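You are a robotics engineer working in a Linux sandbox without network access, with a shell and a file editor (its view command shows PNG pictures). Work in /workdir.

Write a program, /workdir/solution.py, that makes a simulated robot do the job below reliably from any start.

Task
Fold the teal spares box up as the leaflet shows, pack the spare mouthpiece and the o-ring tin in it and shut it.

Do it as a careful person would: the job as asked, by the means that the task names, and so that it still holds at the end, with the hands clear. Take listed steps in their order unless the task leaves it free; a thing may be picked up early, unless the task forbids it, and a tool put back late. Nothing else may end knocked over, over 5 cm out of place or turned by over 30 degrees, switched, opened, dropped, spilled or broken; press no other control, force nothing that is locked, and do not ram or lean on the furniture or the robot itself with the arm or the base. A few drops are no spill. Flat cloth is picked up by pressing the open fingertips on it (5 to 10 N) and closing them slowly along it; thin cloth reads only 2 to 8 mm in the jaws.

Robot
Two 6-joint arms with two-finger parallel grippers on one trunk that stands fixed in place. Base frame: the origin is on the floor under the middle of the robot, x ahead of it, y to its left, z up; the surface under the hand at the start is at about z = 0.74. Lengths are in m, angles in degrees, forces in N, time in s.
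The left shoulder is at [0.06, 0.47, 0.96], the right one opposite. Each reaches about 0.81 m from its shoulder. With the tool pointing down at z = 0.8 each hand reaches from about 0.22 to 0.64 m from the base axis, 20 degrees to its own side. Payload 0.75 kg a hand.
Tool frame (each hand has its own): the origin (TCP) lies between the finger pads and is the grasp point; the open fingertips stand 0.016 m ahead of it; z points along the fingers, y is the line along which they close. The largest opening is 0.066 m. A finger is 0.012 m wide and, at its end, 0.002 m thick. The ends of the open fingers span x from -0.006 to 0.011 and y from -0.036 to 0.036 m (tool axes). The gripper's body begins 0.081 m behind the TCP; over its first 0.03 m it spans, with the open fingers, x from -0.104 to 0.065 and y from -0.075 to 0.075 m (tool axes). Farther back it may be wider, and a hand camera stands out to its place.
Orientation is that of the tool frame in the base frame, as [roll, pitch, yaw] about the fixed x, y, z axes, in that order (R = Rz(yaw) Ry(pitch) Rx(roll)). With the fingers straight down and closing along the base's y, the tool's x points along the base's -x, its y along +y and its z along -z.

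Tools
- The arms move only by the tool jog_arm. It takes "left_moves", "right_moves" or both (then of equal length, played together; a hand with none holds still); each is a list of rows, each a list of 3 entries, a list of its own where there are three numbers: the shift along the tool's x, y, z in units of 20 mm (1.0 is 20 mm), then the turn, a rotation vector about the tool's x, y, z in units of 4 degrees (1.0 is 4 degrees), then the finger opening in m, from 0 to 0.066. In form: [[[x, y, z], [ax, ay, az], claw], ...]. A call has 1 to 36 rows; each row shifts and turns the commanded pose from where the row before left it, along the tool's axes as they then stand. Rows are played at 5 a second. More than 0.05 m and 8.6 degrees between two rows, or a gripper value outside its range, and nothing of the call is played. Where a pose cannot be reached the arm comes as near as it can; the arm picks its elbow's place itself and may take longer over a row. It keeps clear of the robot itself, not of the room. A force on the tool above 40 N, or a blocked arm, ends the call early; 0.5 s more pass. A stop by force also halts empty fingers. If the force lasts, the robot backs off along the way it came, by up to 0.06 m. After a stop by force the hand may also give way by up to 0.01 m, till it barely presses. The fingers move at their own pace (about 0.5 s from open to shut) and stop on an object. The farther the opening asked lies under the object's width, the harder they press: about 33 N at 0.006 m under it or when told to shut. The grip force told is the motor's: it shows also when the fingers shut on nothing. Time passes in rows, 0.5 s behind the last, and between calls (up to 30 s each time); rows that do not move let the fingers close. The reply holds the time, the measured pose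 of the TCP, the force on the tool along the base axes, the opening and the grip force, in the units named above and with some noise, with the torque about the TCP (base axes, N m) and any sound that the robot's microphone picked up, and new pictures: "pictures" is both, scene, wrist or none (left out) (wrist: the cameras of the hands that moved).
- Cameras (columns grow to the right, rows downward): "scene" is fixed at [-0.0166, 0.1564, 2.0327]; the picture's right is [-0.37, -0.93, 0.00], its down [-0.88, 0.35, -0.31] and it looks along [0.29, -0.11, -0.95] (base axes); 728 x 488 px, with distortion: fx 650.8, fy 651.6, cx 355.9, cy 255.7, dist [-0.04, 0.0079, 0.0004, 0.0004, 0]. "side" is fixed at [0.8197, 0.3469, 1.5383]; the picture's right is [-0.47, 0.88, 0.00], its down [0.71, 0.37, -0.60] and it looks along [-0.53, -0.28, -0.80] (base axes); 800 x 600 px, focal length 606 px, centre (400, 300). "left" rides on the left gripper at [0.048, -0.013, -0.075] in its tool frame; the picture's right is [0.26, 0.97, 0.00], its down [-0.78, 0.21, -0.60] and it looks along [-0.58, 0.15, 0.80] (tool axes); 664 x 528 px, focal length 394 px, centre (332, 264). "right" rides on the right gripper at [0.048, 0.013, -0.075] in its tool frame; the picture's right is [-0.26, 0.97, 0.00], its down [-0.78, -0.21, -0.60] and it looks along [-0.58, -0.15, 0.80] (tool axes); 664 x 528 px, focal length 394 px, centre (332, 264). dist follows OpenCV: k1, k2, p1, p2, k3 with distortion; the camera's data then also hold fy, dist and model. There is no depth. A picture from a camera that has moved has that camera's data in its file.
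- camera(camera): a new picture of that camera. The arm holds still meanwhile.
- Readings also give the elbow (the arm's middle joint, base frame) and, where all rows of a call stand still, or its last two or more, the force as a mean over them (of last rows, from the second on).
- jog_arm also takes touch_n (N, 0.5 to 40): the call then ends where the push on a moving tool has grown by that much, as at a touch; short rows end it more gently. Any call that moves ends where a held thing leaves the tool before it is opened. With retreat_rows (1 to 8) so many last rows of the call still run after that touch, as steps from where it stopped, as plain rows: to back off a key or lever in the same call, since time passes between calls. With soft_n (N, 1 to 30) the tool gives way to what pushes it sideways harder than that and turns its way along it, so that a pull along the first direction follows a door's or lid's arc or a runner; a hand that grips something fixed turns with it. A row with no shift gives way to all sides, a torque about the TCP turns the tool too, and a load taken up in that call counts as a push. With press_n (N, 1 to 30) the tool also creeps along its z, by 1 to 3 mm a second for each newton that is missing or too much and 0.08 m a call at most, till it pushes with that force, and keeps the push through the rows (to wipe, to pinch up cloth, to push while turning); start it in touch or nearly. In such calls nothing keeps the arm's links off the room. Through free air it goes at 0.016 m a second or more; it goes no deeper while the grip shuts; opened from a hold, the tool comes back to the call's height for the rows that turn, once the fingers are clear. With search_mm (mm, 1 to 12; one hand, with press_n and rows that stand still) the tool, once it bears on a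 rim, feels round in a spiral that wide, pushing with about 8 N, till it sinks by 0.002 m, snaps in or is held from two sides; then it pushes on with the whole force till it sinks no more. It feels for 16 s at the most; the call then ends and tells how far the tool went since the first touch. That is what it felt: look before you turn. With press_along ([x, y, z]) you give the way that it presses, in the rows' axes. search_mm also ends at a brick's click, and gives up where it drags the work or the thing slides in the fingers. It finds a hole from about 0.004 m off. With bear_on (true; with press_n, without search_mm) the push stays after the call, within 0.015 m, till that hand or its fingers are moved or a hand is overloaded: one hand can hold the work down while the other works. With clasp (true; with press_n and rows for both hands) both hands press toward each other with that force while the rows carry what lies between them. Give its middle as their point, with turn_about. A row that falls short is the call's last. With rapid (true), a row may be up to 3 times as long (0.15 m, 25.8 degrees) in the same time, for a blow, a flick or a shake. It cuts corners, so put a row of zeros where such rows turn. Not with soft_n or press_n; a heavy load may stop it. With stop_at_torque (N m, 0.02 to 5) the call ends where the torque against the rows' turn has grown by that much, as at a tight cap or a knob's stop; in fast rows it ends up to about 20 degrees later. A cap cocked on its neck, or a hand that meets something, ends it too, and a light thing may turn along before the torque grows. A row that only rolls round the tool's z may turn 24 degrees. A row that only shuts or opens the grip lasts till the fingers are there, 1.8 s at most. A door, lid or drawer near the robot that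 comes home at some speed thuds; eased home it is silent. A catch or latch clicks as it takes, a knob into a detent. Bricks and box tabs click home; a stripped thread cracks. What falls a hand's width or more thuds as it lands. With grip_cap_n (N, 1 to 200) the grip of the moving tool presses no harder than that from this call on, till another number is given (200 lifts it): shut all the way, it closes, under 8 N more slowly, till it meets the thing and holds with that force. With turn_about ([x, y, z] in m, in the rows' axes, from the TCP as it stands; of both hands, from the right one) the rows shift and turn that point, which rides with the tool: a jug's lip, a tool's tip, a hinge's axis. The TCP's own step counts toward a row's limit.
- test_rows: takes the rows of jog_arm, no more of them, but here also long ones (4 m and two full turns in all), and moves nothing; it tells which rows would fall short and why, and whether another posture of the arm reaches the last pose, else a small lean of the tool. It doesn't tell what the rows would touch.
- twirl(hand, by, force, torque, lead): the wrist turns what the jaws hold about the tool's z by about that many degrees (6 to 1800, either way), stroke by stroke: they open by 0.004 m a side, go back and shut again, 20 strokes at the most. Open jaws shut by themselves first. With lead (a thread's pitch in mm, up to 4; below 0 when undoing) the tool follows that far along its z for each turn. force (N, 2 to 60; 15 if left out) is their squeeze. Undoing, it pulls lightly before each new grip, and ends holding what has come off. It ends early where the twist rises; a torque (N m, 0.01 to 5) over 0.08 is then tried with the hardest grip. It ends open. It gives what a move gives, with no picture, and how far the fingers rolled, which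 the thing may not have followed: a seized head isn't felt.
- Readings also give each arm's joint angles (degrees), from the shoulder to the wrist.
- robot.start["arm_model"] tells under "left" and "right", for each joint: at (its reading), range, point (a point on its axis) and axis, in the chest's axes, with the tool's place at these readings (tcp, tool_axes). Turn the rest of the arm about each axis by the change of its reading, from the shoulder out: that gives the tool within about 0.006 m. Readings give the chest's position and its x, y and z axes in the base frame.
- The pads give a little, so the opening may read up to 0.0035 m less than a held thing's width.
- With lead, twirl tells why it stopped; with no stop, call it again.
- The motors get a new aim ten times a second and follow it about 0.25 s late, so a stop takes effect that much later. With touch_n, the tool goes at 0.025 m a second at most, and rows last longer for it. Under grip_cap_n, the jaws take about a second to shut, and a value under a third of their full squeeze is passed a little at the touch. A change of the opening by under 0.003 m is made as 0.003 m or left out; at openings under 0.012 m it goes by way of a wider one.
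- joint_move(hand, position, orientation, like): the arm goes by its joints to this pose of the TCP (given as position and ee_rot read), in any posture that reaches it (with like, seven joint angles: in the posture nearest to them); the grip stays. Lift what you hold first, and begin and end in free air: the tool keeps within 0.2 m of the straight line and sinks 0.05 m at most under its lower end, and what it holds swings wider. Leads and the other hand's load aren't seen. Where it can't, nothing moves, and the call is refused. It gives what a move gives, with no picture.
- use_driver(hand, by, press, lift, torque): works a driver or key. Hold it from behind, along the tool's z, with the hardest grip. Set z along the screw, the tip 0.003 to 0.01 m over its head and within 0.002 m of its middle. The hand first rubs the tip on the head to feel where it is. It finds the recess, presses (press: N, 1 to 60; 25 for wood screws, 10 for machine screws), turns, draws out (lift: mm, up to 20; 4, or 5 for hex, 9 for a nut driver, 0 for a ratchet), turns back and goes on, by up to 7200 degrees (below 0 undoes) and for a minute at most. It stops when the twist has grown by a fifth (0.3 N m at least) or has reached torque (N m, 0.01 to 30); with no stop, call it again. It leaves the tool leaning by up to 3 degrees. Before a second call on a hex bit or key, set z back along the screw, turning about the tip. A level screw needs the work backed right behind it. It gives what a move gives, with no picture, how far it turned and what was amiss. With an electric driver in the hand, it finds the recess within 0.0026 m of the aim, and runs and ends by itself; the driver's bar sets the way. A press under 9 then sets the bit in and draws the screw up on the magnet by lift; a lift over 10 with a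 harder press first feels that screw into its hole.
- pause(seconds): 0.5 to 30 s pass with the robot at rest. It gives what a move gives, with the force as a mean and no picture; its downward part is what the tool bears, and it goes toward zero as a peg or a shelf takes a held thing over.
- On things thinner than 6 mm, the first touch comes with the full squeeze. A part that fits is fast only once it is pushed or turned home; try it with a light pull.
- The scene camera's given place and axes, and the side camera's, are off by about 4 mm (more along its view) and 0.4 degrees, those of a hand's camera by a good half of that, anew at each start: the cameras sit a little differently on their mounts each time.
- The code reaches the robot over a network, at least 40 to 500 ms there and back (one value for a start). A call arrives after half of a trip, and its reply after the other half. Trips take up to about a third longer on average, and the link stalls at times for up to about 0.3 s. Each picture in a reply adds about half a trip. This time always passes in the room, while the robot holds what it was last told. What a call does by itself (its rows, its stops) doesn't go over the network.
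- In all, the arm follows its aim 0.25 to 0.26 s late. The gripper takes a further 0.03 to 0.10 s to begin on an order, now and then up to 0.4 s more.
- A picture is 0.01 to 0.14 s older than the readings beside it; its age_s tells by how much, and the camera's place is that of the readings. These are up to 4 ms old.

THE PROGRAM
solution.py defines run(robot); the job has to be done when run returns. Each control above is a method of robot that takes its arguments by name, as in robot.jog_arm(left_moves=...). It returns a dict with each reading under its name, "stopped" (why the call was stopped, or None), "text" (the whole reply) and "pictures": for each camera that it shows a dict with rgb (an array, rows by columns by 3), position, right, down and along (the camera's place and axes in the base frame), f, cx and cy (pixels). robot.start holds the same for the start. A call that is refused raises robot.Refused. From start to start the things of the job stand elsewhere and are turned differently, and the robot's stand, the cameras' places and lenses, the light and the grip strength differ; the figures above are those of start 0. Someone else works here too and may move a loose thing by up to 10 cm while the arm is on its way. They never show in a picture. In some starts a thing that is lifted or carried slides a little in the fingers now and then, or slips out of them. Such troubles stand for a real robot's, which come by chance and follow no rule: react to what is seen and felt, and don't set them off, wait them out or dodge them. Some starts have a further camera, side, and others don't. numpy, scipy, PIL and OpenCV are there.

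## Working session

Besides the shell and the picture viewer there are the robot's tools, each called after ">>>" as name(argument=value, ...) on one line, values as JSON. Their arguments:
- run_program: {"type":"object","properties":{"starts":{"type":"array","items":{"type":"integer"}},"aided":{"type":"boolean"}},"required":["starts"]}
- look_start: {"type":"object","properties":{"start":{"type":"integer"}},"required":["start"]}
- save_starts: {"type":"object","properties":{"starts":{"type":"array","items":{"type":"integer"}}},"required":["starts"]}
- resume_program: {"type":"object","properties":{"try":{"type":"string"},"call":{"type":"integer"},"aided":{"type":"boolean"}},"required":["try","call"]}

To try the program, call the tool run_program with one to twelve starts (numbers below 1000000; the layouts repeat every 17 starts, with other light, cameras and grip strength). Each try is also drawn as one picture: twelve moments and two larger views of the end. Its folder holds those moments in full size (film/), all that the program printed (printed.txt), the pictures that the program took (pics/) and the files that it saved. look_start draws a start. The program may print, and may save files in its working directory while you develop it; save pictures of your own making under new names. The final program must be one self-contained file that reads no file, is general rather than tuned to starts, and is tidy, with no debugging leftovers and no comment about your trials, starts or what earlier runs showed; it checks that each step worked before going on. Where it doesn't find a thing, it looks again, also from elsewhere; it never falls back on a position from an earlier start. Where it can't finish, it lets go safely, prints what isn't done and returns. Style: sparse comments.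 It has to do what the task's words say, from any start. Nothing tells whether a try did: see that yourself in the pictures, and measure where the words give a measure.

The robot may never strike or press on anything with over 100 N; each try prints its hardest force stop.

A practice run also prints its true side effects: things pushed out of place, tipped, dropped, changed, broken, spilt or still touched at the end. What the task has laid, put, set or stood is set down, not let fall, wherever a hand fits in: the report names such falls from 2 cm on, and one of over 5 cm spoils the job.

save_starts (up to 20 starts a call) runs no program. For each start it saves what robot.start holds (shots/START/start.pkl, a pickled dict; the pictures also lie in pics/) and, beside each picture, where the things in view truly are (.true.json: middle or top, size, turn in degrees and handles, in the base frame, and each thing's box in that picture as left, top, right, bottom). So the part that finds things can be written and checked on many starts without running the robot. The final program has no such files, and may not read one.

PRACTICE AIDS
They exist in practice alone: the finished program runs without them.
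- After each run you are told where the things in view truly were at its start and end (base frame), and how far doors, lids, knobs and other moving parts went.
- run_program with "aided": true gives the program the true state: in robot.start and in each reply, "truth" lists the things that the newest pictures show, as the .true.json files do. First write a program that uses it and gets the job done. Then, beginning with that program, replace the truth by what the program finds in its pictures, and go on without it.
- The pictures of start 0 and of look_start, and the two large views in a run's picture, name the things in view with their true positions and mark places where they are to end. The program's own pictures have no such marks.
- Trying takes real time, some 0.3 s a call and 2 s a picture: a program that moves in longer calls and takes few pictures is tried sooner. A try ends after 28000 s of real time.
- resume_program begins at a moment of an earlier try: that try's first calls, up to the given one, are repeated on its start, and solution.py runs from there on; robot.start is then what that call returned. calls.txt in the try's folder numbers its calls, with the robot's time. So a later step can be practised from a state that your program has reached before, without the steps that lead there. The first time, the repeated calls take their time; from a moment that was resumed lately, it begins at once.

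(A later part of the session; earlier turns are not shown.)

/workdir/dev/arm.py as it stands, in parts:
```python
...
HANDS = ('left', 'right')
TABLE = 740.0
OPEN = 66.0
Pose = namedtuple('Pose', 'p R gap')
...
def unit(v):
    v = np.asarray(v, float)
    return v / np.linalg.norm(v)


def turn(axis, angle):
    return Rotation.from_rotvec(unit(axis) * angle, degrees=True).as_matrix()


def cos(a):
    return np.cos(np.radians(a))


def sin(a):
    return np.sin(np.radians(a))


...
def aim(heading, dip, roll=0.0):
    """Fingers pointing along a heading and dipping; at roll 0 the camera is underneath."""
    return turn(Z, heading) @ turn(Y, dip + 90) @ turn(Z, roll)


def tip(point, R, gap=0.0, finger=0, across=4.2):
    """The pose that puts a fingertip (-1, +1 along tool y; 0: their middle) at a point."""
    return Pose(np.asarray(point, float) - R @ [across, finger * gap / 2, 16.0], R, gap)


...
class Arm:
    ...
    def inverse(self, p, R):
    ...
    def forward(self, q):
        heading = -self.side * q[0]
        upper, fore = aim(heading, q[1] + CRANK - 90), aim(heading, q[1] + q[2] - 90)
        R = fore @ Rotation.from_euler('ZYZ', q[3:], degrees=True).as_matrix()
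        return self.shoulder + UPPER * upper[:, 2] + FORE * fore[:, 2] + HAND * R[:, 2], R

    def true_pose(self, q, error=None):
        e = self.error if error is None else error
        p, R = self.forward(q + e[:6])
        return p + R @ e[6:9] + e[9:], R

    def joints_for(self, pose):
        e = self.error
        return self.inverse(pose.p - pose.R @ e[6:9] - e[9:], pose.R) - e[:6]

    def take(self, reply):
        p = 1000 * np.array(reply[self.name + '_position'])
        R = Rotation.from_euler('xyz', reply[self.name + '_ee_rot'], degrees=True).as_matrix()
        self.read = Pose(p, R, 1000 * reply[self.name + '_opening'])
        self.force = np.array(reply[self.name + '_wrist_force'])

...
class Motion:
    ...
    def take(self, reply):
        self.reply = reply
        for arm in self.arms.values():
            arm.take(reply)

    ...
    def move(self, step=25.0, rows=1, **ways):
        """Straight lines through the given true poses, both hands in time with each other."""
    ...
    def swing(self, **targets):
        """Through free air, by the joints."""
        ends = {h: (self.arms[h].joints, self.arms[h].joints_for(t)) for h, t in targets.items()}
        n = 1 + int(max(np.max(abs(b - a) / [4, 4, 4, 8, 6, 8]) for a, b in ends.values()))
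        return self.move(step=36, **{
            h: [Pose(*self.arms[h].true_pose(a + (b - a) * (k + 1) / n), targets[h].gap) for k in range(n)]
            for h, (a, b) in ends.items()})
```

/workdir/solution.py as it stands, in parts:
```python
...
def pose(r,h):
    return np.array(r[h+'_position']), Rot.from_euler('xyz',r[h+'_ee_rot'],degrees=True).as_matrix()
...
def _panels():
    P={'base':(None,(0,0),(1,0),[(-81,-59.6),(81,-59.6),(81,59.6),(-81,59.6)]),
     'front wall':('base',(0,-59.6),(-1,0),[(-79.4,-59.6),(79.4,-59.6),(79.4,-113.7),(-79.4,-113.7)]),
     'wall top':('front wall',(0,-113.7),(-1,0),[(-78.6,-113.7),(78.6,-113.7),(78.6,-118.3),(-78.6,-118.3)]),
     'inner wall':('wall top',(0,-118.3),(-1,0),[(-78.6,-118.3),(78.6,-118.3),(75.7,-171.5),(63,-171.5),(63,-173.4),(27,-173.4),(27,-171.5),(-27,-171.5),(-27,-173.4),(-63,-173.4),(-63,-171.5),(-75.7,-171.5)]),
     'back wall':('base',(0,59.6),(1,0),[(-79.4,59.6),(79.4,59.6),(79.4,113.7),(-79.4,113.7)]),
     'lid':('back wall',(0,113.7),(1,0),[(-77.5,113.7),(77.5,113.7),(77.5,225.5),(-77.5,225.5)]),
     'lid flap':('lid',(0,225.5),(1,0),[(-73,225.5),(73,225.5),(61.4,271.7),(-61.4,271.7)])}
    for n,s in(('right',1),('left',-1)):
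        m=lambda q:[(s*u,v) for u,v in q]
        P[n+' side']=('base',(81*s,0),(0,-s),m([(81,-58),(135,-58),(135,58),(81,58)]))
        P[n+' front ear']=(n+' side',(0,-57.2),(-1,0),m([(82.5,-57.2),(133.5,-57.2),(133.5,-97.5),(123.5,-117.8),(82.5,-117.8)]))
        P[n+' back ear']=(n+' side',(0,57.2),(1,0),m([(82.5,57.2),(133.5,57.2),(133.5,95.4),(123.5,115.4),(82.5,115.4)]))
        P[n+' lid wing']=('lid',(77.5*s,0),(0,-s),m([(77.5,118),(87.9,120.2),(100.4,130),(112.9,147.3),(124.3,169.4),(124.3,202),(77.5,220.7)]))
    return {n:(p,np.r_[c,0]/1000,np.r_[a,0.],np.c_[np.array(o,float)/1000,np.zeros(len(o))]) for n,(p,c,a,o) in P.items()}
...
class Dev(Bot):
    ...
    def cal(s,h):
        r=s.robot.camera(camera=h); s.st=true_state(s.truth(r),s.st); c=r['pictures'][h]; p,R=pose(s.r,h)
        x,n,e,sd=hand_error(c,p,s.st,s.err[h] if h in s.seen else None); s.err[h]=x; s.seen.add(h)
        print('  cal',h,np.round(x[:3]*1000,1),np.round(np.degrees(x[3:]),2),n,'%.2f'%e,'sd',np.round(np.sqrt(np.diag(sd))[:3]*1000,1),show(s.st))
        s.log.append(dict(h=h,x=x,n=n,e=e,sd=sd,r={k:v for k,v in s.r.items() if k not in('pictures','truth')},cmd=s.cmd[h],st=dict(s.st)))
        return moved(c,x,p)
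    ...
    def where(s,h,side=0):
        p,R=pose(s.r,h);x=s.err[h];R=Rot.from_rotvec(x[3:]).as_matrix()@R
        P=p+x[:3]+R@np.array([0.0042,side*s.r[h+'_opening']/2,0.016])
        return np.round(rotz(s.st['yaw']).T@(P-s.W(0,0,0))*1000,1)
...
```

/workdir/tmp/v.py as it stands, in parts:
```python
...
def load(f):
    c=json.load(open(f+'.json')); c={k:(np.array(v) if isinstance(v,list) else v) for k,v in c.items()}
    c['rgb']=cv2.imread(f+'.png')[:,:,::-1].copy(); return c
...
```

```bash
cd /workdir; cat > dev/model.py <<'E'


# ---------------------------------------------------------------- the box
# Box frame: u across the box, v toward the lid, w up from the table. Names end in the sign of u.

CARD = 1.6
Panel = namedtuple('Panel', 'parent pivot axis outline')


def make_panels():
    def strip(near, v0, far, v1):
        return [(-near, v0), (near, v0), (far, v1), (-far, v1)]

    flat = {'base': (None, (0, 0), X, strip(81, -59.6, 81, 59.6)),
            'front': ('base', (0, -59.6), -X, strip(79.4, -59.6, 79.4, -113.7)),
            'top': ('front', (0, -113.7), -X, strip(78.6, -113.7, 78.6, -118.3)),
            'inner': ('top', (0, -118.3), -X, strip(78.6, -118.3, 75.7, -171.5)),
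            'back': ('base', (0, 59.6), X, strip(79.4, 59.6, 79.4, 113.7)),
            'lid': ('back', (0, 113.7), X, strip(77.5, 113.7, 77.5, 225.5)),
            'flap': ('lid', (0, 225.5), X, strip(73, 225.5, 61.4, 271.7))}
    outlines = {'side': [(81, -58), (135, -58), (135, 58), (81, 58)],
                'front ear': [(82.5, -57.2), (133.5, -57.2), (133.5, -97.5), (123.5, -117.8), (82.5, -117.8)],
                'back ear': [(82.5, 57.2), (133.5, 57.2), (133.5, 95.4), (123.5, 115.4), (82.5, 115.4)],
                'wing': [(77.5, 118), (87.9, 120.2), (100.4, 130), (112.9, 147.3), (124.3, 169.4),
                         (124.3, 202), (77.5, 220.7)]}
    for s in (1, -1):
        hinges = {'side': ('base', (81 * s, 0), -s * Y), 'front ear': (named('side', s), (0, -57.2), -X),
                  'back ear': (named('side', s), (0, 57.2), X), 'wing': ('lid', (77.5 * s, 0), -s * Y)}
        for part, hinge in hinges.items():
            flat[named(part, s)] = hinge + ([(s * u, v) for u, v in outlines[part]],)
    panels = {}
    for name, (parent, pivot, axis, outline) in flat.items():
        outline = np.array(outline, float)
        if cv2.contourArea(outline.astype(np.float32), oriented=True) < 0:
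            outline = outline[::-1]
        panels[name] = Panel(parent, np.r_[pivot, 0.0], axis, np.c_[outline, np.zeros(len(outline))])
    return panels


def named(part, s):
    return part + ('+' if s > 0 else '-')


def spin(vector):
    return cv2.Rodrigues(np.radians(np.asarray(vector, float)))[0]


PANELS = make_panels()
HINGES = list(PANELS)[1:]
SHAPE = 3 + len(HINGES)


def placements(shape):
    """Each panel's rotation and shift, from the box's x, y, yaw and hinge angles."""
    placed = {'base': (spin(Z * shape[2]), np.array([shape[0], shape[1], TABLE + CARD / 2]))}
    for name, angle in zip(HINGES, shape[3:]):
        panel = PANELS[name]
        R, t = placed[panel.parent]
        fold = spin(panel.axis * angle)
        placed[name] = R @ fold, t + R @ (panel.pivot - fold @ panel.pivot)
    return np.array([R for R, _ in placed.values()]), np.array([t for _, t in placed.values()])


def rim_points(spacing=4.0):
    owner, points, ways = [], [], []
    for i, panel in enumerate(PANELS.values()):
        for a, b in zip(panel.outline, np.roll(panel.outline, -1, 0)):
            n = int(np.linalg.norm(b - a) / spacing)
            for t in (np.arange(n) + 0.5) / max(n, 1):
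                owner.append(i), points.append(a + t * (b - a)), ways.append(unit(b - a))
    return np.array(owner), np.array(points), np.array(ways)


RIM_OWNER, RIM, RIM_WAY = rim_points()


def first_hit(placed, origin, rays):
    """How far along each ray the box is met (inf where it is missed), and on which panel."""
    depth = np.full((len(PANELS), len(rays)), np.inf)
    for i, (panel, R, t) in enumerate(zip(PANELS.values(), *placed)):
        o, d = (origin - t) @ R, rays @ R
        s = -o[2] / np.where(abs(d[:, 2]) < 1e-9, 1e-9, d[:, 2])
        at = o + s[:, None] * d
        inward = np.cross(Z, np.roll(panel.outline, -1, 0) - panel.outline)
        inside = (at @ inward.T >= (inward * panel.outline).sum(1)).all(1) & (s > 0)
        depth[i, inside] = s[inside]
    return depth.min(0), depth.argmin(0)


# ---------------------------------------------------------------- seeing

class Picture:
    def __init__(self, name, data):
        self.name, self.rgb = name, np.ascontiguousarray(data['rgb'])
        self.position = 1000 * np.array(data['position'])
        self.axes = Rotation.from_matrix(np.c_[data['right'], data['down'], data['along']]).as_matrix()
        self.K = np.array([[data['f'], 0, data['cx']], [0, data.get('fy', data['f']), data['cy']], [0, 0, 1.0]])
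        self.dist = np.array(data.get('dist', np.zeros(5)), float)
        colour = self.rgb.astype(np.float32)
        self.red, cyan = colour[..., 0], colour[..., 1:].mean(2)
        self.teal = (cyan - self.red) / (cyan + 20)
        self.light = colour.max(2)

    def project(self, camera, points):
        q = (points - camera[0]) @ camera[1]
        x, y = (q[..., i] / np.maximum(q[..., 2], 1.0) for i in (0, 1))
        k1, k2, p1, p2, k3 = self.dist
        r2 = np.minimum(x * x + y * y, 2.0)
        k = 1 + r2 * (k1 + r2 * (k2 + r2 * k3))
        x, y = x * k + 2 * p1 * x * y + p2 * (r2 + 2 * x * x), y * k + p1 * (r2 + 2 * y * y) + 2 * p2 * x * y
        return np.stack([x, y], -1) * np.diag(self.K)[:2] + self.K[:2, 2]

    def rays(self, camera, pixels):
        flat = cv2.undistortPoints(np.asarray(pixels, float).reshape(-1, 1, 2), self.K, self.dist)[:, 0]
        return np.c_[flat, np.ones(len(flat))] @ camera[1].T

    @staticmethod
    def sample(plane, pixels):
        return map_coordinates(plane, [pixels[..., 1] - 0.5, pixels[..., 0] - 0.5], order=1, cval=np.nan)

    def teal_edges(self, pixels, normals, reach):
        """Where the teal ends along each outward normal; dark things may be hiding it and don't count."""
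        steps = np.arange(-np.ceil(reach.max()) - 3, np.ceil(reach.max()) + 3.1, 0.5)
        line = pixels[:, None] + steps[None, :, None] * normals[:, None]
        teal, light, red = (self.sample(plane, line) for plane in (self.teal, self.light, self.red))
        dark = 0.25 * np.median(self.light[self.teal > 0.25]) + 10
        drop = np.nan_to_num(teal[:, :-12] - teal[:, 12:])
        drop[(light[:, 12:] < 1.8 * dark) | (teal[:, 12:] > 0.15) | (light[:, :-12] < dark)] = 0
        drop[abs(steps[6:-6]) > reach[:, None]] = 0
        best = (drop * (1 - 0.3 * abs(steps[6:-6]) / reach[:, None])).argmax(1)
        window = best[:, None] + np.arange(13)
        rise = np.clip(np.diff(np.nan_to_num(np.take_along_axis(red, window, 1))), 0, None) ** 2
        offset = (rise * (steps[window[:, :-1]] + 0.25)).sum(1) / (rise.sum(1) + 1e-9)
        return offset, drop.max(1) > 0.2


class Tracker:
    """One Gaussian estimate of the box's shape and the errors of the arms and cameras, fed by the box's outline."""

    def __init__(self, motion):
        self.motion = motion
        spread = [5.0, 5.0, 2.0] + [0.3] * len(HINGES)
        self.errors, self.mounts, self.carried = {}, {}, {}
        for hand, arm in motion.arms.items():
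            self.errors[hand] = slice(len(spread), len(spread) + 12)
            spread += [1.0, 0.7, 0.7, 3.0, 3.0, 3.0] + [2.5] * 3 + [4.0] * 3
            start = Picture(hand, motion.robot.start['pictures'][hand])
            self.carried[hand] = (start.position - arm.read.p) @ arm.read.R, arm.read.R.T @ start.axes
        for name in HANDS + ('scene', 'side'):
            self.mounts[name] = slice(len(spread), len(spread) + 6)
            spread += list(np.array([3.0, 3.0, 5.0, 0.4, 0.4, 0.4]) * (0.4 if name in HANDS else 1))
        self.x, self.cov = np.zeros(len(spread)), np.diag(np.square(spread))
        for hand, arm in motion.arms.items():
            arm.error = self.x[self.errors[hand]]

    def __getitem__(self, hinge):
        return self.x[3 + HINGES.index(hinge)]

    def loosen(self, index, spread, value=None):
        if value is not None:
            self.x[index] = value
            self.cov[index, :] = self.cov[:, index] = 0
        self.cov[index, index] += spread ** 2

    def expect(self, hinge, angle, spread):
        self.loosen(3 + HINGES.index(hinge), spread, angle)

    def shaken(self, shift, yaw):
        for index, spread in enumerate((shift, shift, yaw)):
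            self.loosen(index, spread)

    def camera(self, picture, x=None):
        x = self.x if x is None else x
        p, R = picture.position, picture.axes
        if picture.name in HANDS:
            arm, (offset, axes) = self.motion.arms[picture.name], self.carried[picture.name]
            p, R = arm.true_pose(arm.inverse(p - R @ axes.T @ offset, R @ axes.T), x[self.errors[picture.name]])
            p, R = p + R @ offset, R @ axes
        mount = x[self.mounts[picture.name]]
        return p + R @ mount[:3], R @ spin(mount[3:])

    def outline(self, picture, camera, shape):
        """The rim points that stand against the background, with their pixels and outward normals."""
        R, t = placed = placements(shape)
        R, t = R[RIM_OWNER], t[RIM_OWNER]
        points = np.einsum('nij,nj->ni', R, RIM) + t
        pixels = picture.project(camera, points)
        size = picture.red.shape[::-1]
        keep = np.flatnonzero(((points - camera[0]) @ camera[1][:, 2] > 25) & (abs(pixels / size - 0.5) < 0.5).all(1))
        if len(keep) == 0:
            return keep, np.zeros((0, 3)), np.zeros((0, 2)), np.zeros((0, 2))
        R, points, pixels = R[keep], points[keep], pixels[keep]
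        way = picture.project(camera, points + 0.1 * np.einsum('nij,nj->ni', R, RIM_WAY[keep])) - pixels
        normals = np.c_[way[:, 1], -way[:, 0]] / (np.linalg.norm(way, axis=1)[:, None] + 1e-9)
        scale = np.maximum(3.0 * picture.K[0, 0] / ((points - camera[0]) @ camera[1][:, 2]), 3.0)[:, None]
        covered = [np.isfinite(first_hit(placed, camera[0], picture.rays(camera, pixels + k * scale * normals))[0])
                   for k in (-1, -0.3, 0.3, 1)]
        normals[covered[3]] *= -1
        clear = (covered[0] == covered[1]) & (covered[2] == covered[3]) & (covered[0] != covered[3])
        out = ((picture.project(camera, points + R[:, :, 2] * CARD / 2) - pixels) * normals).sum(1)
        local = RIM[keep] + np.outer(np.sign(out), Z) * CARD / 2
        return RIM_OWNER[keep][clear], local[clear], (pixels + abs(out)[:, None] * normals)[clear], normals[clear]

    def linearise(self, picture, x, wobble):
        def view(x, wobble):
            p, R = self.camera(picture, x)
            return p + R @ wobble[:3], R @ spin(wobble[3:])

        def points(shape):
            R, t = placements(shape)
            return np.einsum('nij,nj->ni', R[owner], local) + t[owner]

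        camera = view(x, wobble)
        owner, local, pixels, normals = self.outline(picture, camera, x[:SHAPE])
        J, world, eps = np.zeros((len(owner), len(x) + 6)), points(x[:SHAPE]), 0.01
        here = picture.project(camera, world)
        index = np.arange(len(x) + 6)
        for i in np.r_[:SHAPE, index[self.errors.get(picture.name, slice(0))], index[self.mounts[picture.name]],
                       index[-6:]]:
            z = np.r_[x, wobble] + eps * (index == i)
            there = (picture.project(camera, points(z[:SHAPE])) if i < SHAPE
                     else picture.project(view(z[:-6], z[-6:]), world))
            J[:, i] = ((there - here) * normals).sum(1) / eps
        return owner, pixels, normals, J

    def update(self, pictures):
        """Fits the estimate to the pictures; returns for each panel how many rim points agree and how many don't."""
        n = len(self.x)
        wobbles = np.concatenate([[0.5] * 3 + [0.15] * 3 if p.name in HANDS else [0.2] * 3 + [0.02] * 3
                                  for p in pictures])
        prior = np.diag(np.r_[np.zeros(n), wobbles ** 2])
        prior[:n, :n] = self.cov
        stiffness, mean = np.linalg.inv(prior), np.r_[self.x, np.zeros(len(wobbles))]
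        z = mean.copy()
        for limit in (60, 40, 25, 15, 10, 6, 4, 3):
            rows, misses, reaches, owners = [np.zeros((0, len(z)))], [[]], [[]], [[]]
            for k, picture in enumerate(pictures):
                own = np.r_[:n, n + 6 * k:n + 6 * k + 6]
                owner, pixels, normals, J = self.linearise(picture, z[:n], z[own[n:]])
                if len(owner) == 0 or not (picture.teal > 0.25).any():
                    continue
                reach = np.clip(3 * np.sqrt(((J @ prior[np.ix_(own, own)]) * J).sum(1)) + 2, 3, limit)
                miss, found = picture.teal_edges(pixels, normals, reach)
                rows.append(np.zeros((found.sum(), len(z))))
                rows[-1][:, own] = J[found]
                misses.append(miss[found]), reaches.append(reach[found]), owners.append(owner[found])
            J, miss, reach, owner = map(np.concatenate, (rows, misses, reaches, owners))
            step, noise = np.zeros(len(z)), np.maximum(reach / 4, 0.8)
            for _ in range(4):
                weight = 1 / (noise ** 2 + (miss - J @ step) ** 2) * (noise / (noise + abs(miss - J @ step) / 2))
                total = stiffness + (J.T * weight) @ J
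                step = np.linalg.solve(total, J.T @ (weight * miss) + stiffness @ (mean - z))
            z += step
        self.x[:], self.cov = z[:n], np.linalg.inv(total)[:n, :n]
        for arm in self.motion.arms.values():
            arm.goal = Pose(*arm.true_pose(arm.joints), arm.goal.gap)
        self.fit = len(miss), np.median(abs(miss - J @ step)) if len(miss) else 9
        agree = abs(miss - J @ step) < 1.2
        return dict(zip(PANELS, np.bincount(owner[agree].astype(int), minlength=len(PANELS))))
E
cat > dev/devkit.py <<'E'


# ======== development only
import pickle, copy, os
np.set_printoptions(precision=1, suppress=True, linewidth=200)
TN={'front':'front wall','top':'wall top','inner':'inner wall','back':'back wall','lid':'lid','flap':'lid flap'}
for _s,_n in(('+','right'),('-','left')):
    TN.update({'side'+_s:_n+' side','front ear'+_s:_n+' front ear','back ear'+_s:_n+' back ear','wing'+_s:_n+' lid wing'})
SH={'front':'FW','top':'WT','inner':'IW','back':'BW','lid':'LID','flap':'FL','side+':'S+','side-':'S-','front ear+':'F+','front ear-':'F-','back ear+':'B+','back ear-':'B-','wing+':'W+','wing-':'W-'}
PIV={'front':(0,-59.6),'back':(0,59.6),'side-':(-81,0),'side+':(81,0),'lid':(0,113.7),'flap':(0,225.5),'top':(0,-113.7),'inner':(0,-118.3),'wing-':(-77.5,170.1),'wing+':(77.5,170.1)}
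def things(r):
    t=r.get('truth') or []
    if isinstance(t,dict): t=t['things']
    return {x['name'].replace('teal spares box','').strip():x for x in t}
def true_shape(T,old):
    s=np.array(old,float)
    for i,h in enumerate(HINGES):
        if TN[h] in T: s[3+i]=T[TN[h]]['now']
    if '' in T:
        R,t=placements(np.r_[0,0,0,s[3:]]);A=[[0,0,0]];B=[T['']['centre']];N=list(PANELS)
        for h,q in PIV.items():
            if TN[h] in T: k=N.index(h);A.append(R[k]@np.r_[q,0]+t[k]);B.append(T[TN[h]]['pivot'])
        A=np.array(A)[:,:2];B=np.array(B)[:,:2]*1000;A0=A-A.mean(0);B0=B-B.mean(0);y0=T['']['yaw']
        s[2]=np.degrees(np.arctan2((A0[:,0]*B0[:,1]-A0[:,1]*B0[:,0]).sum()+2e3*sin(y0),(A0*B0).sum()+2e3*cos(y0)))
        s[:2]=B.mean(0)-turn(Z,s[2])[:2,:2]@A.mean(0)
    return s
def show(s):
    return '[%.1f %.1f %.1f] '%tuple(s[:3])+' '.join('%s%.0f'%(SH[h],a) for h,a in zip(HINGES,s[3:]) if abs(a)>0.7)
class Count:
    def __init__(s,robot,n=0): s._r=robot; s.n=n; s.start=robot.start; s.Refused=robot.Refused
    def __getattr__(s,k):
        if k.startswith('_'): raise AttributeError(k)
        f=getattr(s._r,k)
        def g(**kw):
            s.n+=1; r=f(**kw)
            for l in r['text'].split('\n'):
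                if k!='test_rows' and k!='camera' and not l.startswith(('time_s','left_','right_','chest','left joints','right joints','stop')): print('   TEXT',l[:200])
            return r
        return g
class Dev(Motion):
    def __init__(s,robot):
        super().__init__(robot); s.eye=Tracker(s); s.true=true_shape(things(robot.start),np.zeros(SHAPE)); s.snaps={}; s.sync()
    def sync(s):
        for i in range(SHAPE): s.eye.loosen(i,0.4 if i<2 else 0.15 if i==2 else 0.4,s.true[i])
    def see(s,cam='side',tag='',fit=False):
        r=s.robot.camera(camera=cam); s.T=things(r); s.true=true_shape(s.T,s.true); s.sync(); pic=Picture(cam,r['pictures'][cam])
        b=s.T.get('',{}); extra=' TILT%s z%.0f'%(b['tilt'],b['centre'][2]*1000) if b and (b['tilt'] or b['centre'][2]>0.7415) else ''
        if fit:
            s.eye.update([pic]); extra+=' fit %d %.2f'%s.eye.fit
        if tag is not None: print('#%d'%s.robot.n,tag,show(s.true)+extra)
        return pic
    def W(s,pose):
        Q=turn(Z,s.true[2]); return Pose(np.r_[s.true[:2],TABLE]+Q@pose.p,Q@pose.R,pose.gap)
    def go(s,step=25.,rows=1,**ways):
        return s.move(step,rows,**{h:s.W(w) if isinstance(w,Pose) else [s.W(p) for p in w] for h,w in ways.items()})
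    def fly(s,**t): return s.swing(**{h:s.W(p) for h,p in t.items()})
    def at(s,h,finger=0,across=4.2):
        a=s.arms[h];p=a.here();Q=turn(Z,s.true[2])
        return '%s tip %s off %s F %s o%.1f'%(h[0],Q.T@(p.p+p.R@[across,finger*p.gap/2,16]-np.r_[s.true[:2],TABLE]),Q.T@(p.p-a.goal.p),np.round(Q.T@a.force).astype(int),p.gap)
    def mark(s,tag=''):
        rb,sn,rp=s.robot,s.snaps,s.reply; s.robot=s.snaps=None; s.reply={k:v for k,v in rp.items() if k not in('pictures','truth')}
        sn[rb.n]=dict(arms={h:copy.deepcopy(a.__dict__) for h,a in s.arms.items()},x=s.eye.x.copy(),cov=s.eye.cov.copy(),carried=s.eye.carried,true=s.true.copy())
        for d in sn[rb.n]['arms'].values():
            for k in('goal','read'): d[k]=tuple(d[k])
        s.robot,s.snaps=rb,sn; pickle.dump(sn,open('snaps.pkl','wb')); print('MARK',tag,rb.n)
def begin(robot,res=None):
    if not res: return Dev(Count(robot))
    sn=pickle.load(open(f'/workdir/runs/{res[0]}/snaps.pkl','rb'));d=sn[res[1]]
    st=int(res[0].split('start')[1]); c=Count(robot,res[1]); c.start=pickle.load(open('/workdir/shots/0/start.pkl','rb'))
    b=Dev(c); b.snaps={k:v for k,v in sn.items() if k<=res[1]}; b.true=d['true']; b.eye.x[:]=d['x']; b.eye.cov=d['cov']; b.eye.carried=d['carried']
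    for h,a in b.arms.items():
        e=a.error; a.__dict__.update(d['arms'][h]); a.error=e; a.goal=Pose(*a.goal); a.read=Pose(*a.read)
    return b
E
cat > dev/f1.py <<'E'
def run(robot):
    b=begin(robot); b.see('scene','start')
    rng=np.random.default_rng(0); log=[]
    b.fly(left=tip([0,200,200],aim(-90,55),OPEN),right=tip([0,-200,200],aim(90,55),OPEN))
    b.see('scene','clear',True); b.see('side','clear',True)
    for h,s in(('right',-1),('left',1)):
        a=b.arms[h]
        views=[([0,s*80,150],aim(-90*s,55)),([70,s*40,70],aim(-90*s,50,-10*s)),([-70,s*40,70],aim(-90*s,50,10*s)),([0,s*60,90],aim(-90*s,40,-90*s)),([0,s*60,90],aim(-90*s,85,-90*s)),([0,s*60,90],aim(-60*s,70,0)),([0,s*60,90],aim(-90*s,60,60*s))]
        for p,R in views:
            b.fly(**{h:tip(p,R,OPEN)}); q=a.inverse(*a.read[:2]); e0=a.here().p-a.goal.p
            b.see(h,None,True); print(h,'q',np.round(q),'dq',np.round(q-a.joints,2).tolist(),'off',e0,'fit %d %.2f'%b.eye.fit,a.error)
            if abs(R[2,0])<0.1: b.see('side',None)
        P=np.array([0,s*30,50.]);R=aim(-90*s,50);b.fly(**{h:tip(P,R,OPEN)});E=[]
        for k in range(14):
            d=rng.normal(size=3);d*=rng.choice([3,8,25])/np.linalg.norm(d);P=np.clip(P+d,[-99,-99,30],[99,99,99]);q0=a.joints.copy()
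            b.go(**{h:tip(P,R,OPEN)},rows=2);q=a.inverse(*a.read[:2]);E.append(a.here().p-a.goal.p);log.append((h,a.joints-q0,q-a.joints,a.slack.copy()))
        print('small',np.array(E).T)
        b.fly(**{h:tip([0,s*200,200],aim(-90*s,55),OPEN)})
    print(b.eye.x[41:]); pickle.dump(log,open('log.pkl','wb'))
E
cat dev/arm.py dev/model.py dev/devkit.py dev/f1.py > solution.py; python3 - <<'E'
exec(open('/workdir/solution.py').read())
import time
class R: start=pickle.load(open('/workdir/shots/0/start.pkl','rb'))
m=Motion(R);e=Tracker(m);e.x[:3]=[357,-33,-11]
t=time.time();print(e.update([Picture(n,R.start['pictures'][n]) for n in('scene','side','left','right')]),e.fit,time.time()-t);print(e.x)
for h,s in(('right',-1),('left',1)):
    a=m.arms[h]
    for p,R in [([0,s*80,150],aim(-90*s,55)),([70,s*40,70],aim(-90*s,50,-10*s)),([-70,s*40,70],aim(-90*s,50,10*s)),([0,s*60,90],aim(-90*s,40,-90*s)),([0,s*60,90],aim(-90*s,40,90*s)),([0,s*60,90],aim(-90*s,85,-90*s)),([0,s*60,90],aim(-90*s,85,90*s)),([0,s*60,90],aim(-60*s,70,0)),([0,s*60,90],aim(-90*s,60,60*s))]:
        print(h,a.inverse(np.array(p)+[380,0,740],R),R[:,0])
E
```

```text
{'base': np.int64(0), 'front': np.int64(0), 'top': np.int64(2), 'inner': np.int64(144), 'back': np.int64(6), 'lid': np.int64(15), 'flap': np.int64(146), 'side+': np.int64(63), 'front ear+': np.int64(76), 'back ear+': np.int64(51), 'wing+': np.int64(71), 'side-': np.int64(37), 'front ear-': np.int64(50), 'back ear-': np.int64(40), 'wing-': np.int64(70)} (781, np.float64(0.08808968510356985)) 0.4951200485229492
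[358.4 -30.7 -12.3   0.2   0.1   0.1  -0.   -0.   -0.1  -0.1  -0.   -0.    0.   -0.   -0.   -0.    0.   -0.8   0.3   0.1  -0.7   1.7  -0.4  -0.6   0.2   0.1   1.5   0.5  -0.4   1.    0.3   0.2  -3.1
   0.6  -2.8   0.3   0.5   0.3  -0.8   1.2  -0.9   0.    0.1   0.3   0.    0.    0.    0.1  -0.1   0.   -0.   -0.   -0.    0.6   0.6  -1.1  -0.1  -0.   -0.3  -1.2  -1.5  -2.4  -0.   -0.    0.2]
right [ 40.7  22.3 100.2  41.6  40.9 -77.4] [-0.  -0.8 -0.6]
right [ 37.7  43.2  82.4  52.2  40.  -79.4] [-0.2 -0.8 -0.6]
right [  50.3   29.2  110.7   74.4   25.2 -115.3] [ 0.2 -0.8 -0.6]
right [ 38.8  32.2 106.   83.2  37.  -30.2] [-1.  0. -0.]
right [ 38.8  32.2 106.   83.2  37.  149.8] [ 1. -0. -0.]
right [50.8 38.8 76.3  3.6 61.1 49.2] [-1.  0. -0.]
right [  50.8   38.8   76.3    3.6   61.1 -130.8] [ 1. -0. -0.]
right [ 50.8  30.8  93.6   5.3  36.  -12.9] [-0.5 -0.8 -0.3]
right [  44.1   31.3   96.    37.    36.7 -132.9] [ 0.9 -0.4 -0.3]
left [ 40.7  22.3 100.2 -41.6  40.9  77.4] [-0.   0.8 -0.6]
left [ 37.7  43.2  82.4 -52.2  40.   79.4] [-0.2  0.8 -0.6]
left [ 50.3  29.2 110.7 -74.4  25.2 115.3] [ 0.2  0.8 -0.6]
left [ 38.8  32.2 106.  -83.2  37.   30.2] [-1. -0. -0.]
left [  38.8   32.2  106.   -83.2   37.  -149.8] [ 1.  0. -0.]
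left [ 50.8  38.8  76.3  -3.6  61.1 -49.2] [-1. -0. -0.]
left [ 50.8  38.8  76.3  -3.6  61.1 130.8] [ 1.  0. -0.]
left [50.8 30.8 93.6 -5.3 36.  12.9] [-0.5  0.8 -0.3]
left [ 44.1  31.3  96.  -37.   36.7 132.9] [ 0.9  0.4 -0.3]
```

>>> run_program(starts=[0], aided=true)

```text
start 0: the program ran to its end; ended at 94 s after 68 calls; force stops 0; side effects: none; picture: runs/010_start0/film.png
truly, at the start (base frame, m): teal spares box middle [0.359, -0.031, 0.741], turned -12.0 degrees; spare mouthpiece middle [0.379, 0.291, 0.749], turned 10.0 degrees; teal spares box inside top [0.359, -0.029, 0.742], turned -12.0 degrees; o-ring tin middle [0.393, -0.251, 0.748], turned -88.0 degrees; teal spares box lid middle [0.395, 0.135, 0.741], turned to -0.0 degrees (shut 90.0, open 0.0); teal spares box lid flap middle [0.412, 0.212, 0.741], turned to -0.0 degrees (shut 90.0, open 0.0); teal spares box left lid wing middle [0.301, 0.159, 0.741], turned to 0.0 degrees (shut 90.0, open 0.0); teal spares box back wall middle [0.378, 0.054, 0.741], turned to -0.0 degrees (shut 90.0, open 0.0); teal spares box right lid wing middle [0.491, 0.118, 0.741], turned to 0.0 degrees (shut 90.0, open 0.0); teal spares box inner wall middle [0.328, -0.172, 0.741], turned to -0.0 degrees (shut 90.0, open 0.0); teal spares box wall top middle [0.334, -0.144, 0.741], turned to -0.0 degrees (shut 90.0, open 0.0); teal spares box left back ear middle [0.272, 0.076, 0.741], turned to 0.0 degrees (shut 90.0, open 0.0); teal spares box front wall middle [0.341, -0.115, 0.741], turned to -0.0 degrees (shut 90.0, open 0.0); teal spares box right front ear middle [0.446, -0.138, 0.741], turned to -0.0 degrees (shut 90.0, open 0.0); teal spares box right back ear middle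 [0.483, 0.031, 0.741], turned to 0.0 degrees (shut 90.0, open 0.0); teal spares box left front ear middle [0.235, -0.092, 0.741], turned to -0.0 degrees (shut 90.0, open 0.0)
truly, at the end (base frame, m): teal spares box middle [0.359, -0.031, 0.741], turned -12.0 degrees; spare mouthpiece middle [0.379, 0.291, 0.749], turned 10.0 degrees; teal spares box inside top [0.359, -0.029, 0.742], turned -12.0 degrees; o-ring tin middle [0.393, -0.251, 0.748], turned -88.0 degrees; teal spares box lid middle [0.395, 0.135, 0.741], turned to -0.0 degrees (shut 90.0, open 0.0); teal spares box lid flap middle [0.412, 0.212, 0.741], turned to -0.0 degrees (shut 90.0, open 0.0); teal spares box inner wall middle [0.328, -0.172, 0.741], turned to -0.0 degrees (shut 90.0, open 0.0); teal spares box wall top middle [0.334, -0.144, 0.741], turned to -0.0 degrees (shut 90.0, open 0.0); teal spares box right lid wing middle [0.491, 0.118, 0.741], turned to 0.0 degrees (shut 90.0, open 0.0); teal spares box left lid wing middle [0.301, 0.159, 0.741], turned to 0.0 degrees (shut 90.0, open 0.0); teal spares box back wall middle [0.378, 0.054, 0.741], turned to -0.0 degrees (shut 90.0, open 0.0); teal spares box front wall middle [0.341, -0.115, 0.741], turned to -0.0 degrees (shut 90.0, open 0.0); teal spares box right back ear middle [0.483, 0.031, 0.741], turned to 0.0 degrees (shut 90.0, open 0.0); teal spares box left back ear middle [0.272, 0.076, 0.741], turned to 0.0 degrees (shut 90.0, open 0.0); teal spares box left front ear middle [0.235, -0.092, 0.741], turned to -0.0 degrees (shut 90.0, open 0.0); teal spares box right front ear middle [0.446, -0.138, 0.741], turned to -0.0 degrees (shut 90.0, open 0.0)
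truly, parts that move: teal spares box lid turns from 90 (shut) to 0 (open) degrees: -0 at the start, -0 to -0 on the way, -0 at the end; teal spares box lid flap turns from 90 (shut) to 0 (open) degrees: -0 at the start, -0 to -0 on the way, -0 at the end; teal spares box left lid wing turns from 90 (shut) to 0 (open) degrees: 0 at the start, 0 to 0 on the way, 0 at the end; teal spares box back wall turns from 90 (shut) to 0 (open) degrees: -0 at the start, -0 to -0 on the way, -0 at the end; teal spares box right lid wing turns from 90 (shut) to 0 (open) degrees: 0 at the start, 0 to 0 on the way, 0 at the end; teal spares box inner wall turns from 90 (shut) to 0 (open) degrees: -0 at the start, -0 to -0 on the way, -0 at the end; teal spares box wall top turns from 90 (shut) to 0 (open) degrees: -0 at the start, -0 to -0 on the way, -0 at the end; teal spares box left back ear turns from 90 (shut) to 0 (open) degrees: 0 at the start, 0 to 0 on the way, 0 at the end
21. 125. 110.  28. -44.] dq [-0.13, 0.07, 0.18, 0.26, 0.16, -0.21] off [-0.2 -1.1 -0.9] fit 129 0.06 [ 0.6 -0.1  0.1 -2.6  1.  -2.7 -0.6 -0.8  1.2  2.9  3.6 -0.5]
right q [51. 29. 91.  5. 55. 66.] dq [-0.03, -0.01, -0.01, -0.3, -0.06, 0.26] off [ 1.  -0.5  0.1] fit 78 0.07 [ 0.6  0.1  0.1 -2.3  1.1 -3.  -0.5 -1.   1.5  2.4  3.2  0.3]
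right q [ 54.  21. 106.  -2.  32.  12.] dq [0.05, 0.09, 0.01, -0.6, 0.02, -0.05] off [ 0.4 -0.6 -0.7] fit 159 0.13 [ 0.6  0.   0.  -2.3  1.1 -2.9 -0.5 -0.9  2.2  2.5  1.9  0.3]
right q [  46.   19.  114.   39.   24. -118.] dq [0.01, -0.1, 0.21, -0.16, -0.23, 0.27] off [-0.1 -0.8 -0.3] fit 194 0.09 [ 0.7 -0.1  0.1 -2.2  1.1 -2.9 -0.9 -0.9  2.1  2.3  1.6 -0.7]
small [[ 0.3  0.7  0.3  1.7  1.3  2.3  1.7  0.6  0.1  1.8  0.3  0.1  1.7  1.2]
 [-1.6 -2.5 -2.2 -0.2 -0.3 -0.9 -0.6 -1.1 -2.7 -1.6 -1.8 -2.   0.1 -1.3]
 [-1.4 -1.3 -1.5  0.1  0.1  0.7  0.2  0.6 -0.5 -0.4 -1.5 -0.7  0.8 -0.4]]
left q [ 42.  27.  90. -39.  52.  82.] dq [0.29, -0.18, 0.34, 0.09, -0.34, 0.11] off [-2.1 -0.7 -0.3] fit 152 0.11 [-0.4  0.2 -0.2 -0.5  2.8 -1.1 -0.4  1.3 -0.   3.1 -1.6  0.5]
left q [ 41.  48.  70. -46.  49.  80.] dq [-0.13, 0.2, -0.19, 0.26, 0.16, -0.09] off [ 1.1  1.2 -1.4] fit 115 0.10 [-0.5  0.1 -0.1 -0.5  3.1 -1.  -0.9  1.5  0.4  3.6 -2.  -0. ]
left q [ 50.  29. 107. -62.  31. 115.] dq [-0.02, -0.11, -0.06, 0.89, -0.22, -0.34] off [1.2 0.9 0. ] fit 120 0.13 [-0.3  0.1  0.1 -0.7  2.8 -0.9 -0.3  1.  -0.   6.  -2.   0.5]
left q [ 39.  35.  97. -70.  44.  25.] dq [0.05, 0.05, -0.05, 0.03, -0.16, -0.23] off [ 0.2 -0.3 -0.4] fit 105 0.08 [-0.5  0.2  0.  -0.7  2.9 -0.7 -1.  -0.8  0.2  7.  -2.4  0.6]
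left q [ 54.  41.  69.  -3.  64. -39.] dq [-0.0, 0.01, 0.12, 0.34, -0.09, 0.06] off [ 0.7  1.  -0.8] fit 68 0.11 [-0.4  0.2 -0.  -0.6  2.9 -0.9 -0.9 -0.7  0.4  6.9 -1.8  0.4]
left q [53. 32. 88. -9. 39. 27.] dq [-0.06, 0.27, 0.03, -0.04, -0.11, 0.17] off [ 0.2  0.6 -2.6] fit 116 0.12 [-0.4  0.2 -0.2 -0.6  2.9 -1.1 -1.3 -0.8  0.4  7.2 -0.6 -0.5]
left q [ 46.  33.  89. -35.  43. 140.] dq [0.02, 0.28, 0.2, 0.2, 0.33, 0.01] off [-2.2  2.  -3.9] fit 129 0.20 [-0.3  0.2 -0.2 -0.6  2.9 -1.1 -1.3 -0.8  0.4  7.3 -0.4 -0.7]
small [[ 0.6  0.7  3.3  3.2  0.8 -1.4 -1.5 -0.6 -1.   1.3  0.2  2.2  1.  -0.3]
 [ 1.2 -0.3 -0.6 -1.   0.9  0.4  0.9  0.7  0.3 -0.3  0.7  0.9  1.  -0.3]
 [-0.3 -1.4  0.4  1.  -2.8 -1.4 -4.2 -2.  -4.2 -1.  -4.9 -3.3 -0.2 -0.6]]
[-0.3  0.1  0.6  0.1 -0.1 -0.1 -0.1 -0.1  1.5  0.  -0.1 -0.1  0.5  0.5 -0.9 -0.1 -0.  -0.2 -1.4 -1.3 -2.9 -0.  -0.   0.2]
```

```bash
cd /workdir; python3 - <<'E'
import pickle,numpy as np
np.set_printoptions(precision=2,suppress=True,linewidth=200)
L=pickle.load(open('runs/010_start0/log.pkl','rb'))
for h in('right','left'):
  D=[l for l in L if l[0]==h]
  for j in range(5):
    print(h,j,' '.join('%.1f:%.2f'%(l[1][j],l[2][j]) for l in D))
E
ls runs/010_start0/pics | grep png | tr '\n' ' '; cat tmp/tile.py
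```

```text
right 0 -0.1:-0.05 0.2:-0.11 -0.3:-0.13 -2.1:-0.09 0.2:-0.02 0.3:-0.07 -0.5:-0.13 -0.5:-0.18 1.8:-0.09 0.9:-0.02 -0.4:-0.05 -3.1:-0.02 -0.2:-0.08 -0.1:-0.21
right 1 -0.5:0.04 -0.4:-0.04 0.3:0.02 -2.1:0.06 -0.1:-0.01 1.0:-0.12 -0.1:0.00 0.6:-0.15 2.1:-0.23 0.1:-0.08 -0.1:0.03 -2.7:-0.14 0.2:-0.03 0.1:0.05
right 2 0.1:0.07 -0.0:0.04 0.1:0.07 4.9:-0.27 0.6:-0.19 -1.8:-0.20 -0.1:-0.39 0.9:-0.07 0.2:0.32 -1.1:0.00 0.3:0.07 0.7:0.17 -0.6:-0.37 -4.9:-0.03
right 3 -1.2:-0.76 -1.1:-1.82 0.8:-1.31 6.4:-0.86 1.4:-0.89 -1.9:-1.21 -0.7:-2.12 3.4:-1.38 7.7:-0.46 -2.0:-0.40 0.3:-0.69 -8.3:-0.82 -1.2:-1.50 -11.6:-0.25
right 4 0.1:-0.25 -0.1:-0.28 0.1:-0.14 1.1:-0.17 -0.1:-0.31 -0.1:-0.48 0.3:-0.13 0.3:0.07 -0.8:-0.40 -0.6:-0.69 0.3:-0.35 1.7:-0.42 0.1:-0.11 0.7:0.04
left 0 -1.7:-0.02 1.4:0.04 -1.6:-0.20 0.2:-0.12 -0.1:0.01 -0.2:0.20 -0.5:0.09 0.2:0.04 -0.2:0.15 0.4:0.09 0.0:0.03 -1.7:-0.24 -0.2:-0.02 -0.2:0.16
left 1 3.9:-0.10 2.5:0.27 1.2:0.42 -0.2:0.32 -3.3:0.23 0.1:-0.09 -1.1:0.37 4.5:0.11 -0.4:0.42 0.4:0.15 -0.6:0.56 -2.9:0.59 1.1:-0.14 0.3:-0.05
left 2 -4.0:0.07 -6.7:-0.39 -0.1:-1.01 -0.1:-0.96 7.4:-0.05 -0.3:0.34 0.7:0.07 -7.8:0.10 -0.9:-0.16 0.6:-0.30 1.0:-0.26 6.5:-0.46 -2.2:0.22 -0.7:0.12
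left 3 0.3:0.57 3.6:0.54 -0.8:0.63 0.3:0.67 -3.7:0.47 0.2:0.22 0.5:0.20 2.9:0.20 1.1:0.57 -0.9:0.67 -0.3:0.43 -3.0:0.07 1.1:0.20 0.3:0.23
left 4 1.1:-0.15 1.6:0.04 0.4:0.50 0.1:0.35 -2.4:-0.34 0.2:-0.45 0.5:-0.12 1.8:-0.10 0.9:-0.10 -1.0:-0.27 -0.2:-0.17 -1.0:0.13 0.8:-0.41 0.3:-0.40
000_left.png 000_right.png 000_scene.png 000_side.png 001_scene.png 004_scene.png 005_side.png 007_right.png 009_right.png 012_right.png 015_right.png 016_side.png 018_right.png 019_side.png 022_right.png 024_right.png 046_left.png 048_left.png 050_left.png 054_left.png 055_side.png 057_left.png 058_side.png 061_left.png 063_left.png import sys,cv2,numpy as np,glob
# tile.py out cols width files...
out,cols,w=sys.argv[1],int(sys.argv[2]),int(sys.argv[3])
ims=[]
for f in sys.argv[4:]:
    im=cv2.imread(f); im=cv2.resize(im,(w,int(w*im.shape[0]/im.shape[1])),interpolation=cv2.INTER_AREA)
    cv2.putText(im,f.split('/')[-1][:-4],(4,18),0,0.6,(0,0,255),2); ims.append(im)
H=max(i.shape[0] for i in ims)
ims=[cv2.copyMakeBorder(i,0,H-i.shape[0],0,0,0) for i in ims]
while len(ims)%cols: ims.append(ims[0]*0)
cv2.imwrite(out,np.vstack([np.hstack(ims[i:i+cols]) for i in range(0,len(ims),cols)]))
```

```bash
cd /workdir; P=runs/010_start0/pics; python3 - <<'E'
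import cv2,numpy as np
P='/workdir/runs/010_start0/pics/'
o=[]
for f in('016_side','019_side','055_side','058_side'):
    im=cv2.imread(P+f+'.png')[60:420,150:650]; im=(255*(im/255.)**0.6).astype(np.uint8); o.append(cv2.resize(im,None,fx=1.4,fy=1.4,interpolation=cv2.INTER_CUBIC))
cv2.imwrite('/workdir/tmp/a.png',np.vstack([np.hstack(o[:2]),np.hstack(o[2:])]))
E
```

```text
(no output)
```

View /workdir/tmp/a.png

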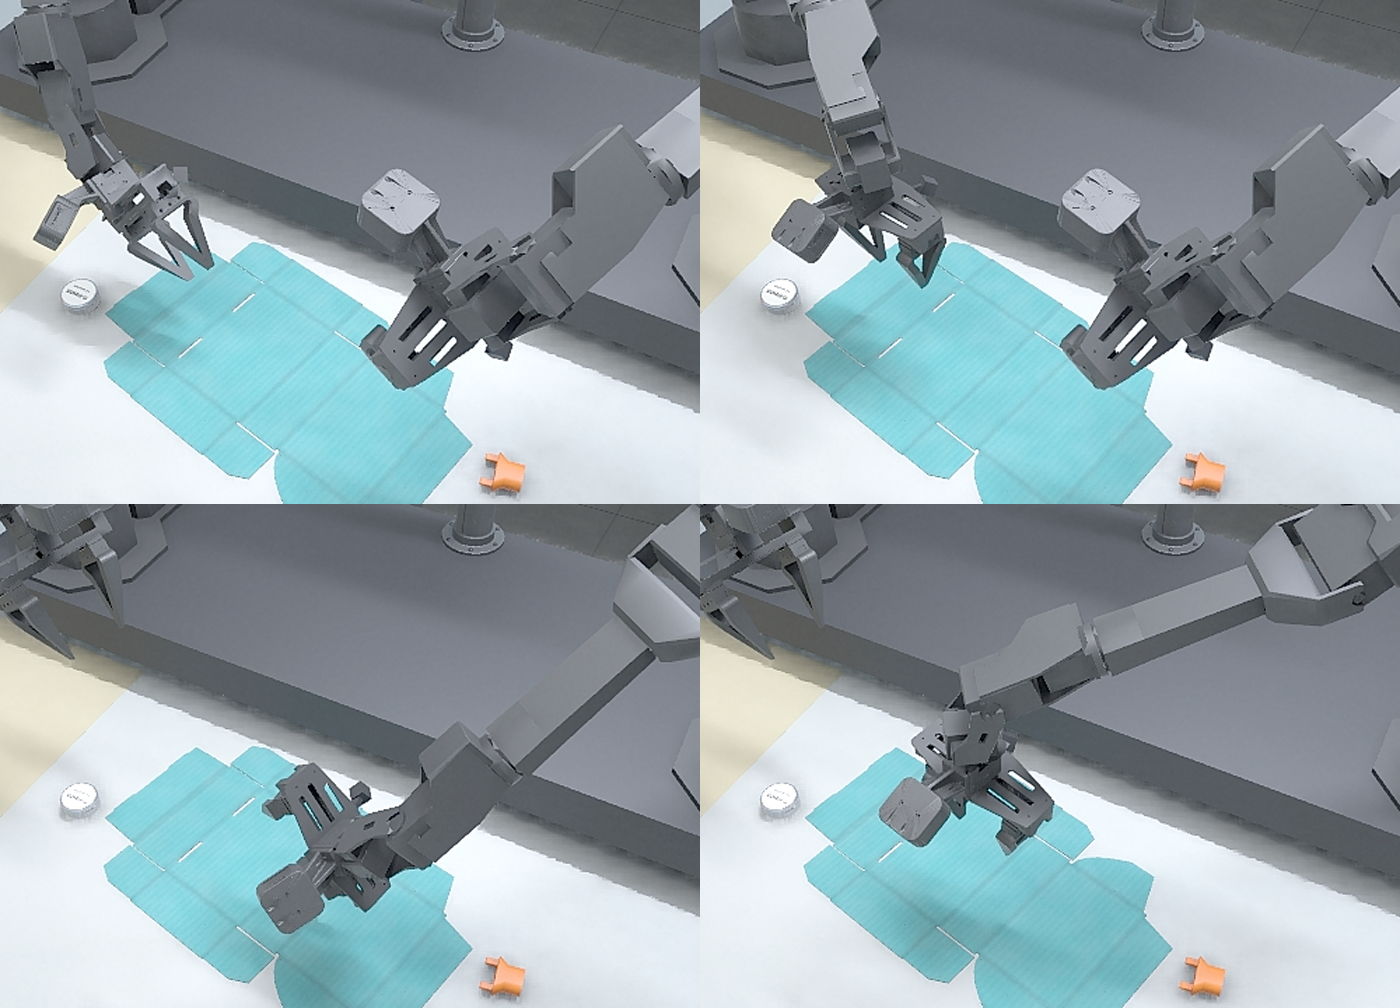

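```bash
cd /workdir; python3 - <<'E'
s=open('dev/arm.py').read()
s+='''
    def place(self, hand, pose):
        """An absolute move, after which the commanded pose is known again."""
        arm = self.arms[hand]
        q = arm.joints_for(pose)
        p, R = arm.forward(q)
        self.take(self.robot.joint_move(hand=hand, position=(p / 1000).tolist(),
                                        orientation=Rotation.from_matrix(R).as_euler('xyz', degrees=True).tolist()))
        arm.command, arm.joints, arm.goal = (p, R), q, pose._replace(gap=arm.goal.gap)
        arm.slack[:] = 0
'''
open('dev/arm.py','w').write(s)
E
cat > dev/f1.py <<'E'
def run(robot):
    b=begin(robot)
    rng=np.random.default_rng(0); log=[]
    for h,s in(('right',-1),('left',1)):
        a=b.arms[h]
        b.place(h,b.W(tip([0,s*200,200],aim(-90*s,55),OPEN))); print(h,b.at(h),a.inverse(*a.read[:2])-a.joints, b.reply[h+'_joint angles'],a.inverse(*a.read[:2]))
    for R0 in ((55,0),(80,-90)):
        P={h:np.array([0,s*120,70.]) for h,s in(('right',-1),('left',1))};R={h:aim(-90*s,R0[0],R0[1]*s) for h,s in(('right',-1),('left',1))}
        b.fly(**{h:tip(P[h],R[h],OPEN) for h in HANDS})
        for k in range(25):
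            q0={h:b.arms[h].joints.copy() for h in HANDS}
            for h,s in(('right',-1),('left',1)):
                d=rng.normal(size=3);d*=rng.choice([2,5,15,40])/np.linalg.norm(d);P[h]=np.clip(P[h]+d,[-60,s*130-30,30],[80,s*130+30,120])
            b.go(**{h:tip(P[h],R[h],OPEN) for h in HANDS},rows=2)
            for rep in range(1+(k%5==0)):
                if rep: b.take(b.robot.pause(seconds=1))
                for h in HANDS:
                    a=b.arms[h];q=a.inverse(*a.read[:2]);log.append(dict(h=h,rep=rep,dq=a.joints-q0[h],q=q,want=a.joints.copy(),cmd=a.inverse(*a.command),slack=a.slack.copy(),off=a.here().p-a.goal.p,J=b.reply[h+'_joint angles']))
    pickle.dump(log,open('log.pkl','wb'))
E
cat dev/arm.py dev/model.py dev/devkit.py dev/f1.py > solution.py
```

```text
(no output)
```

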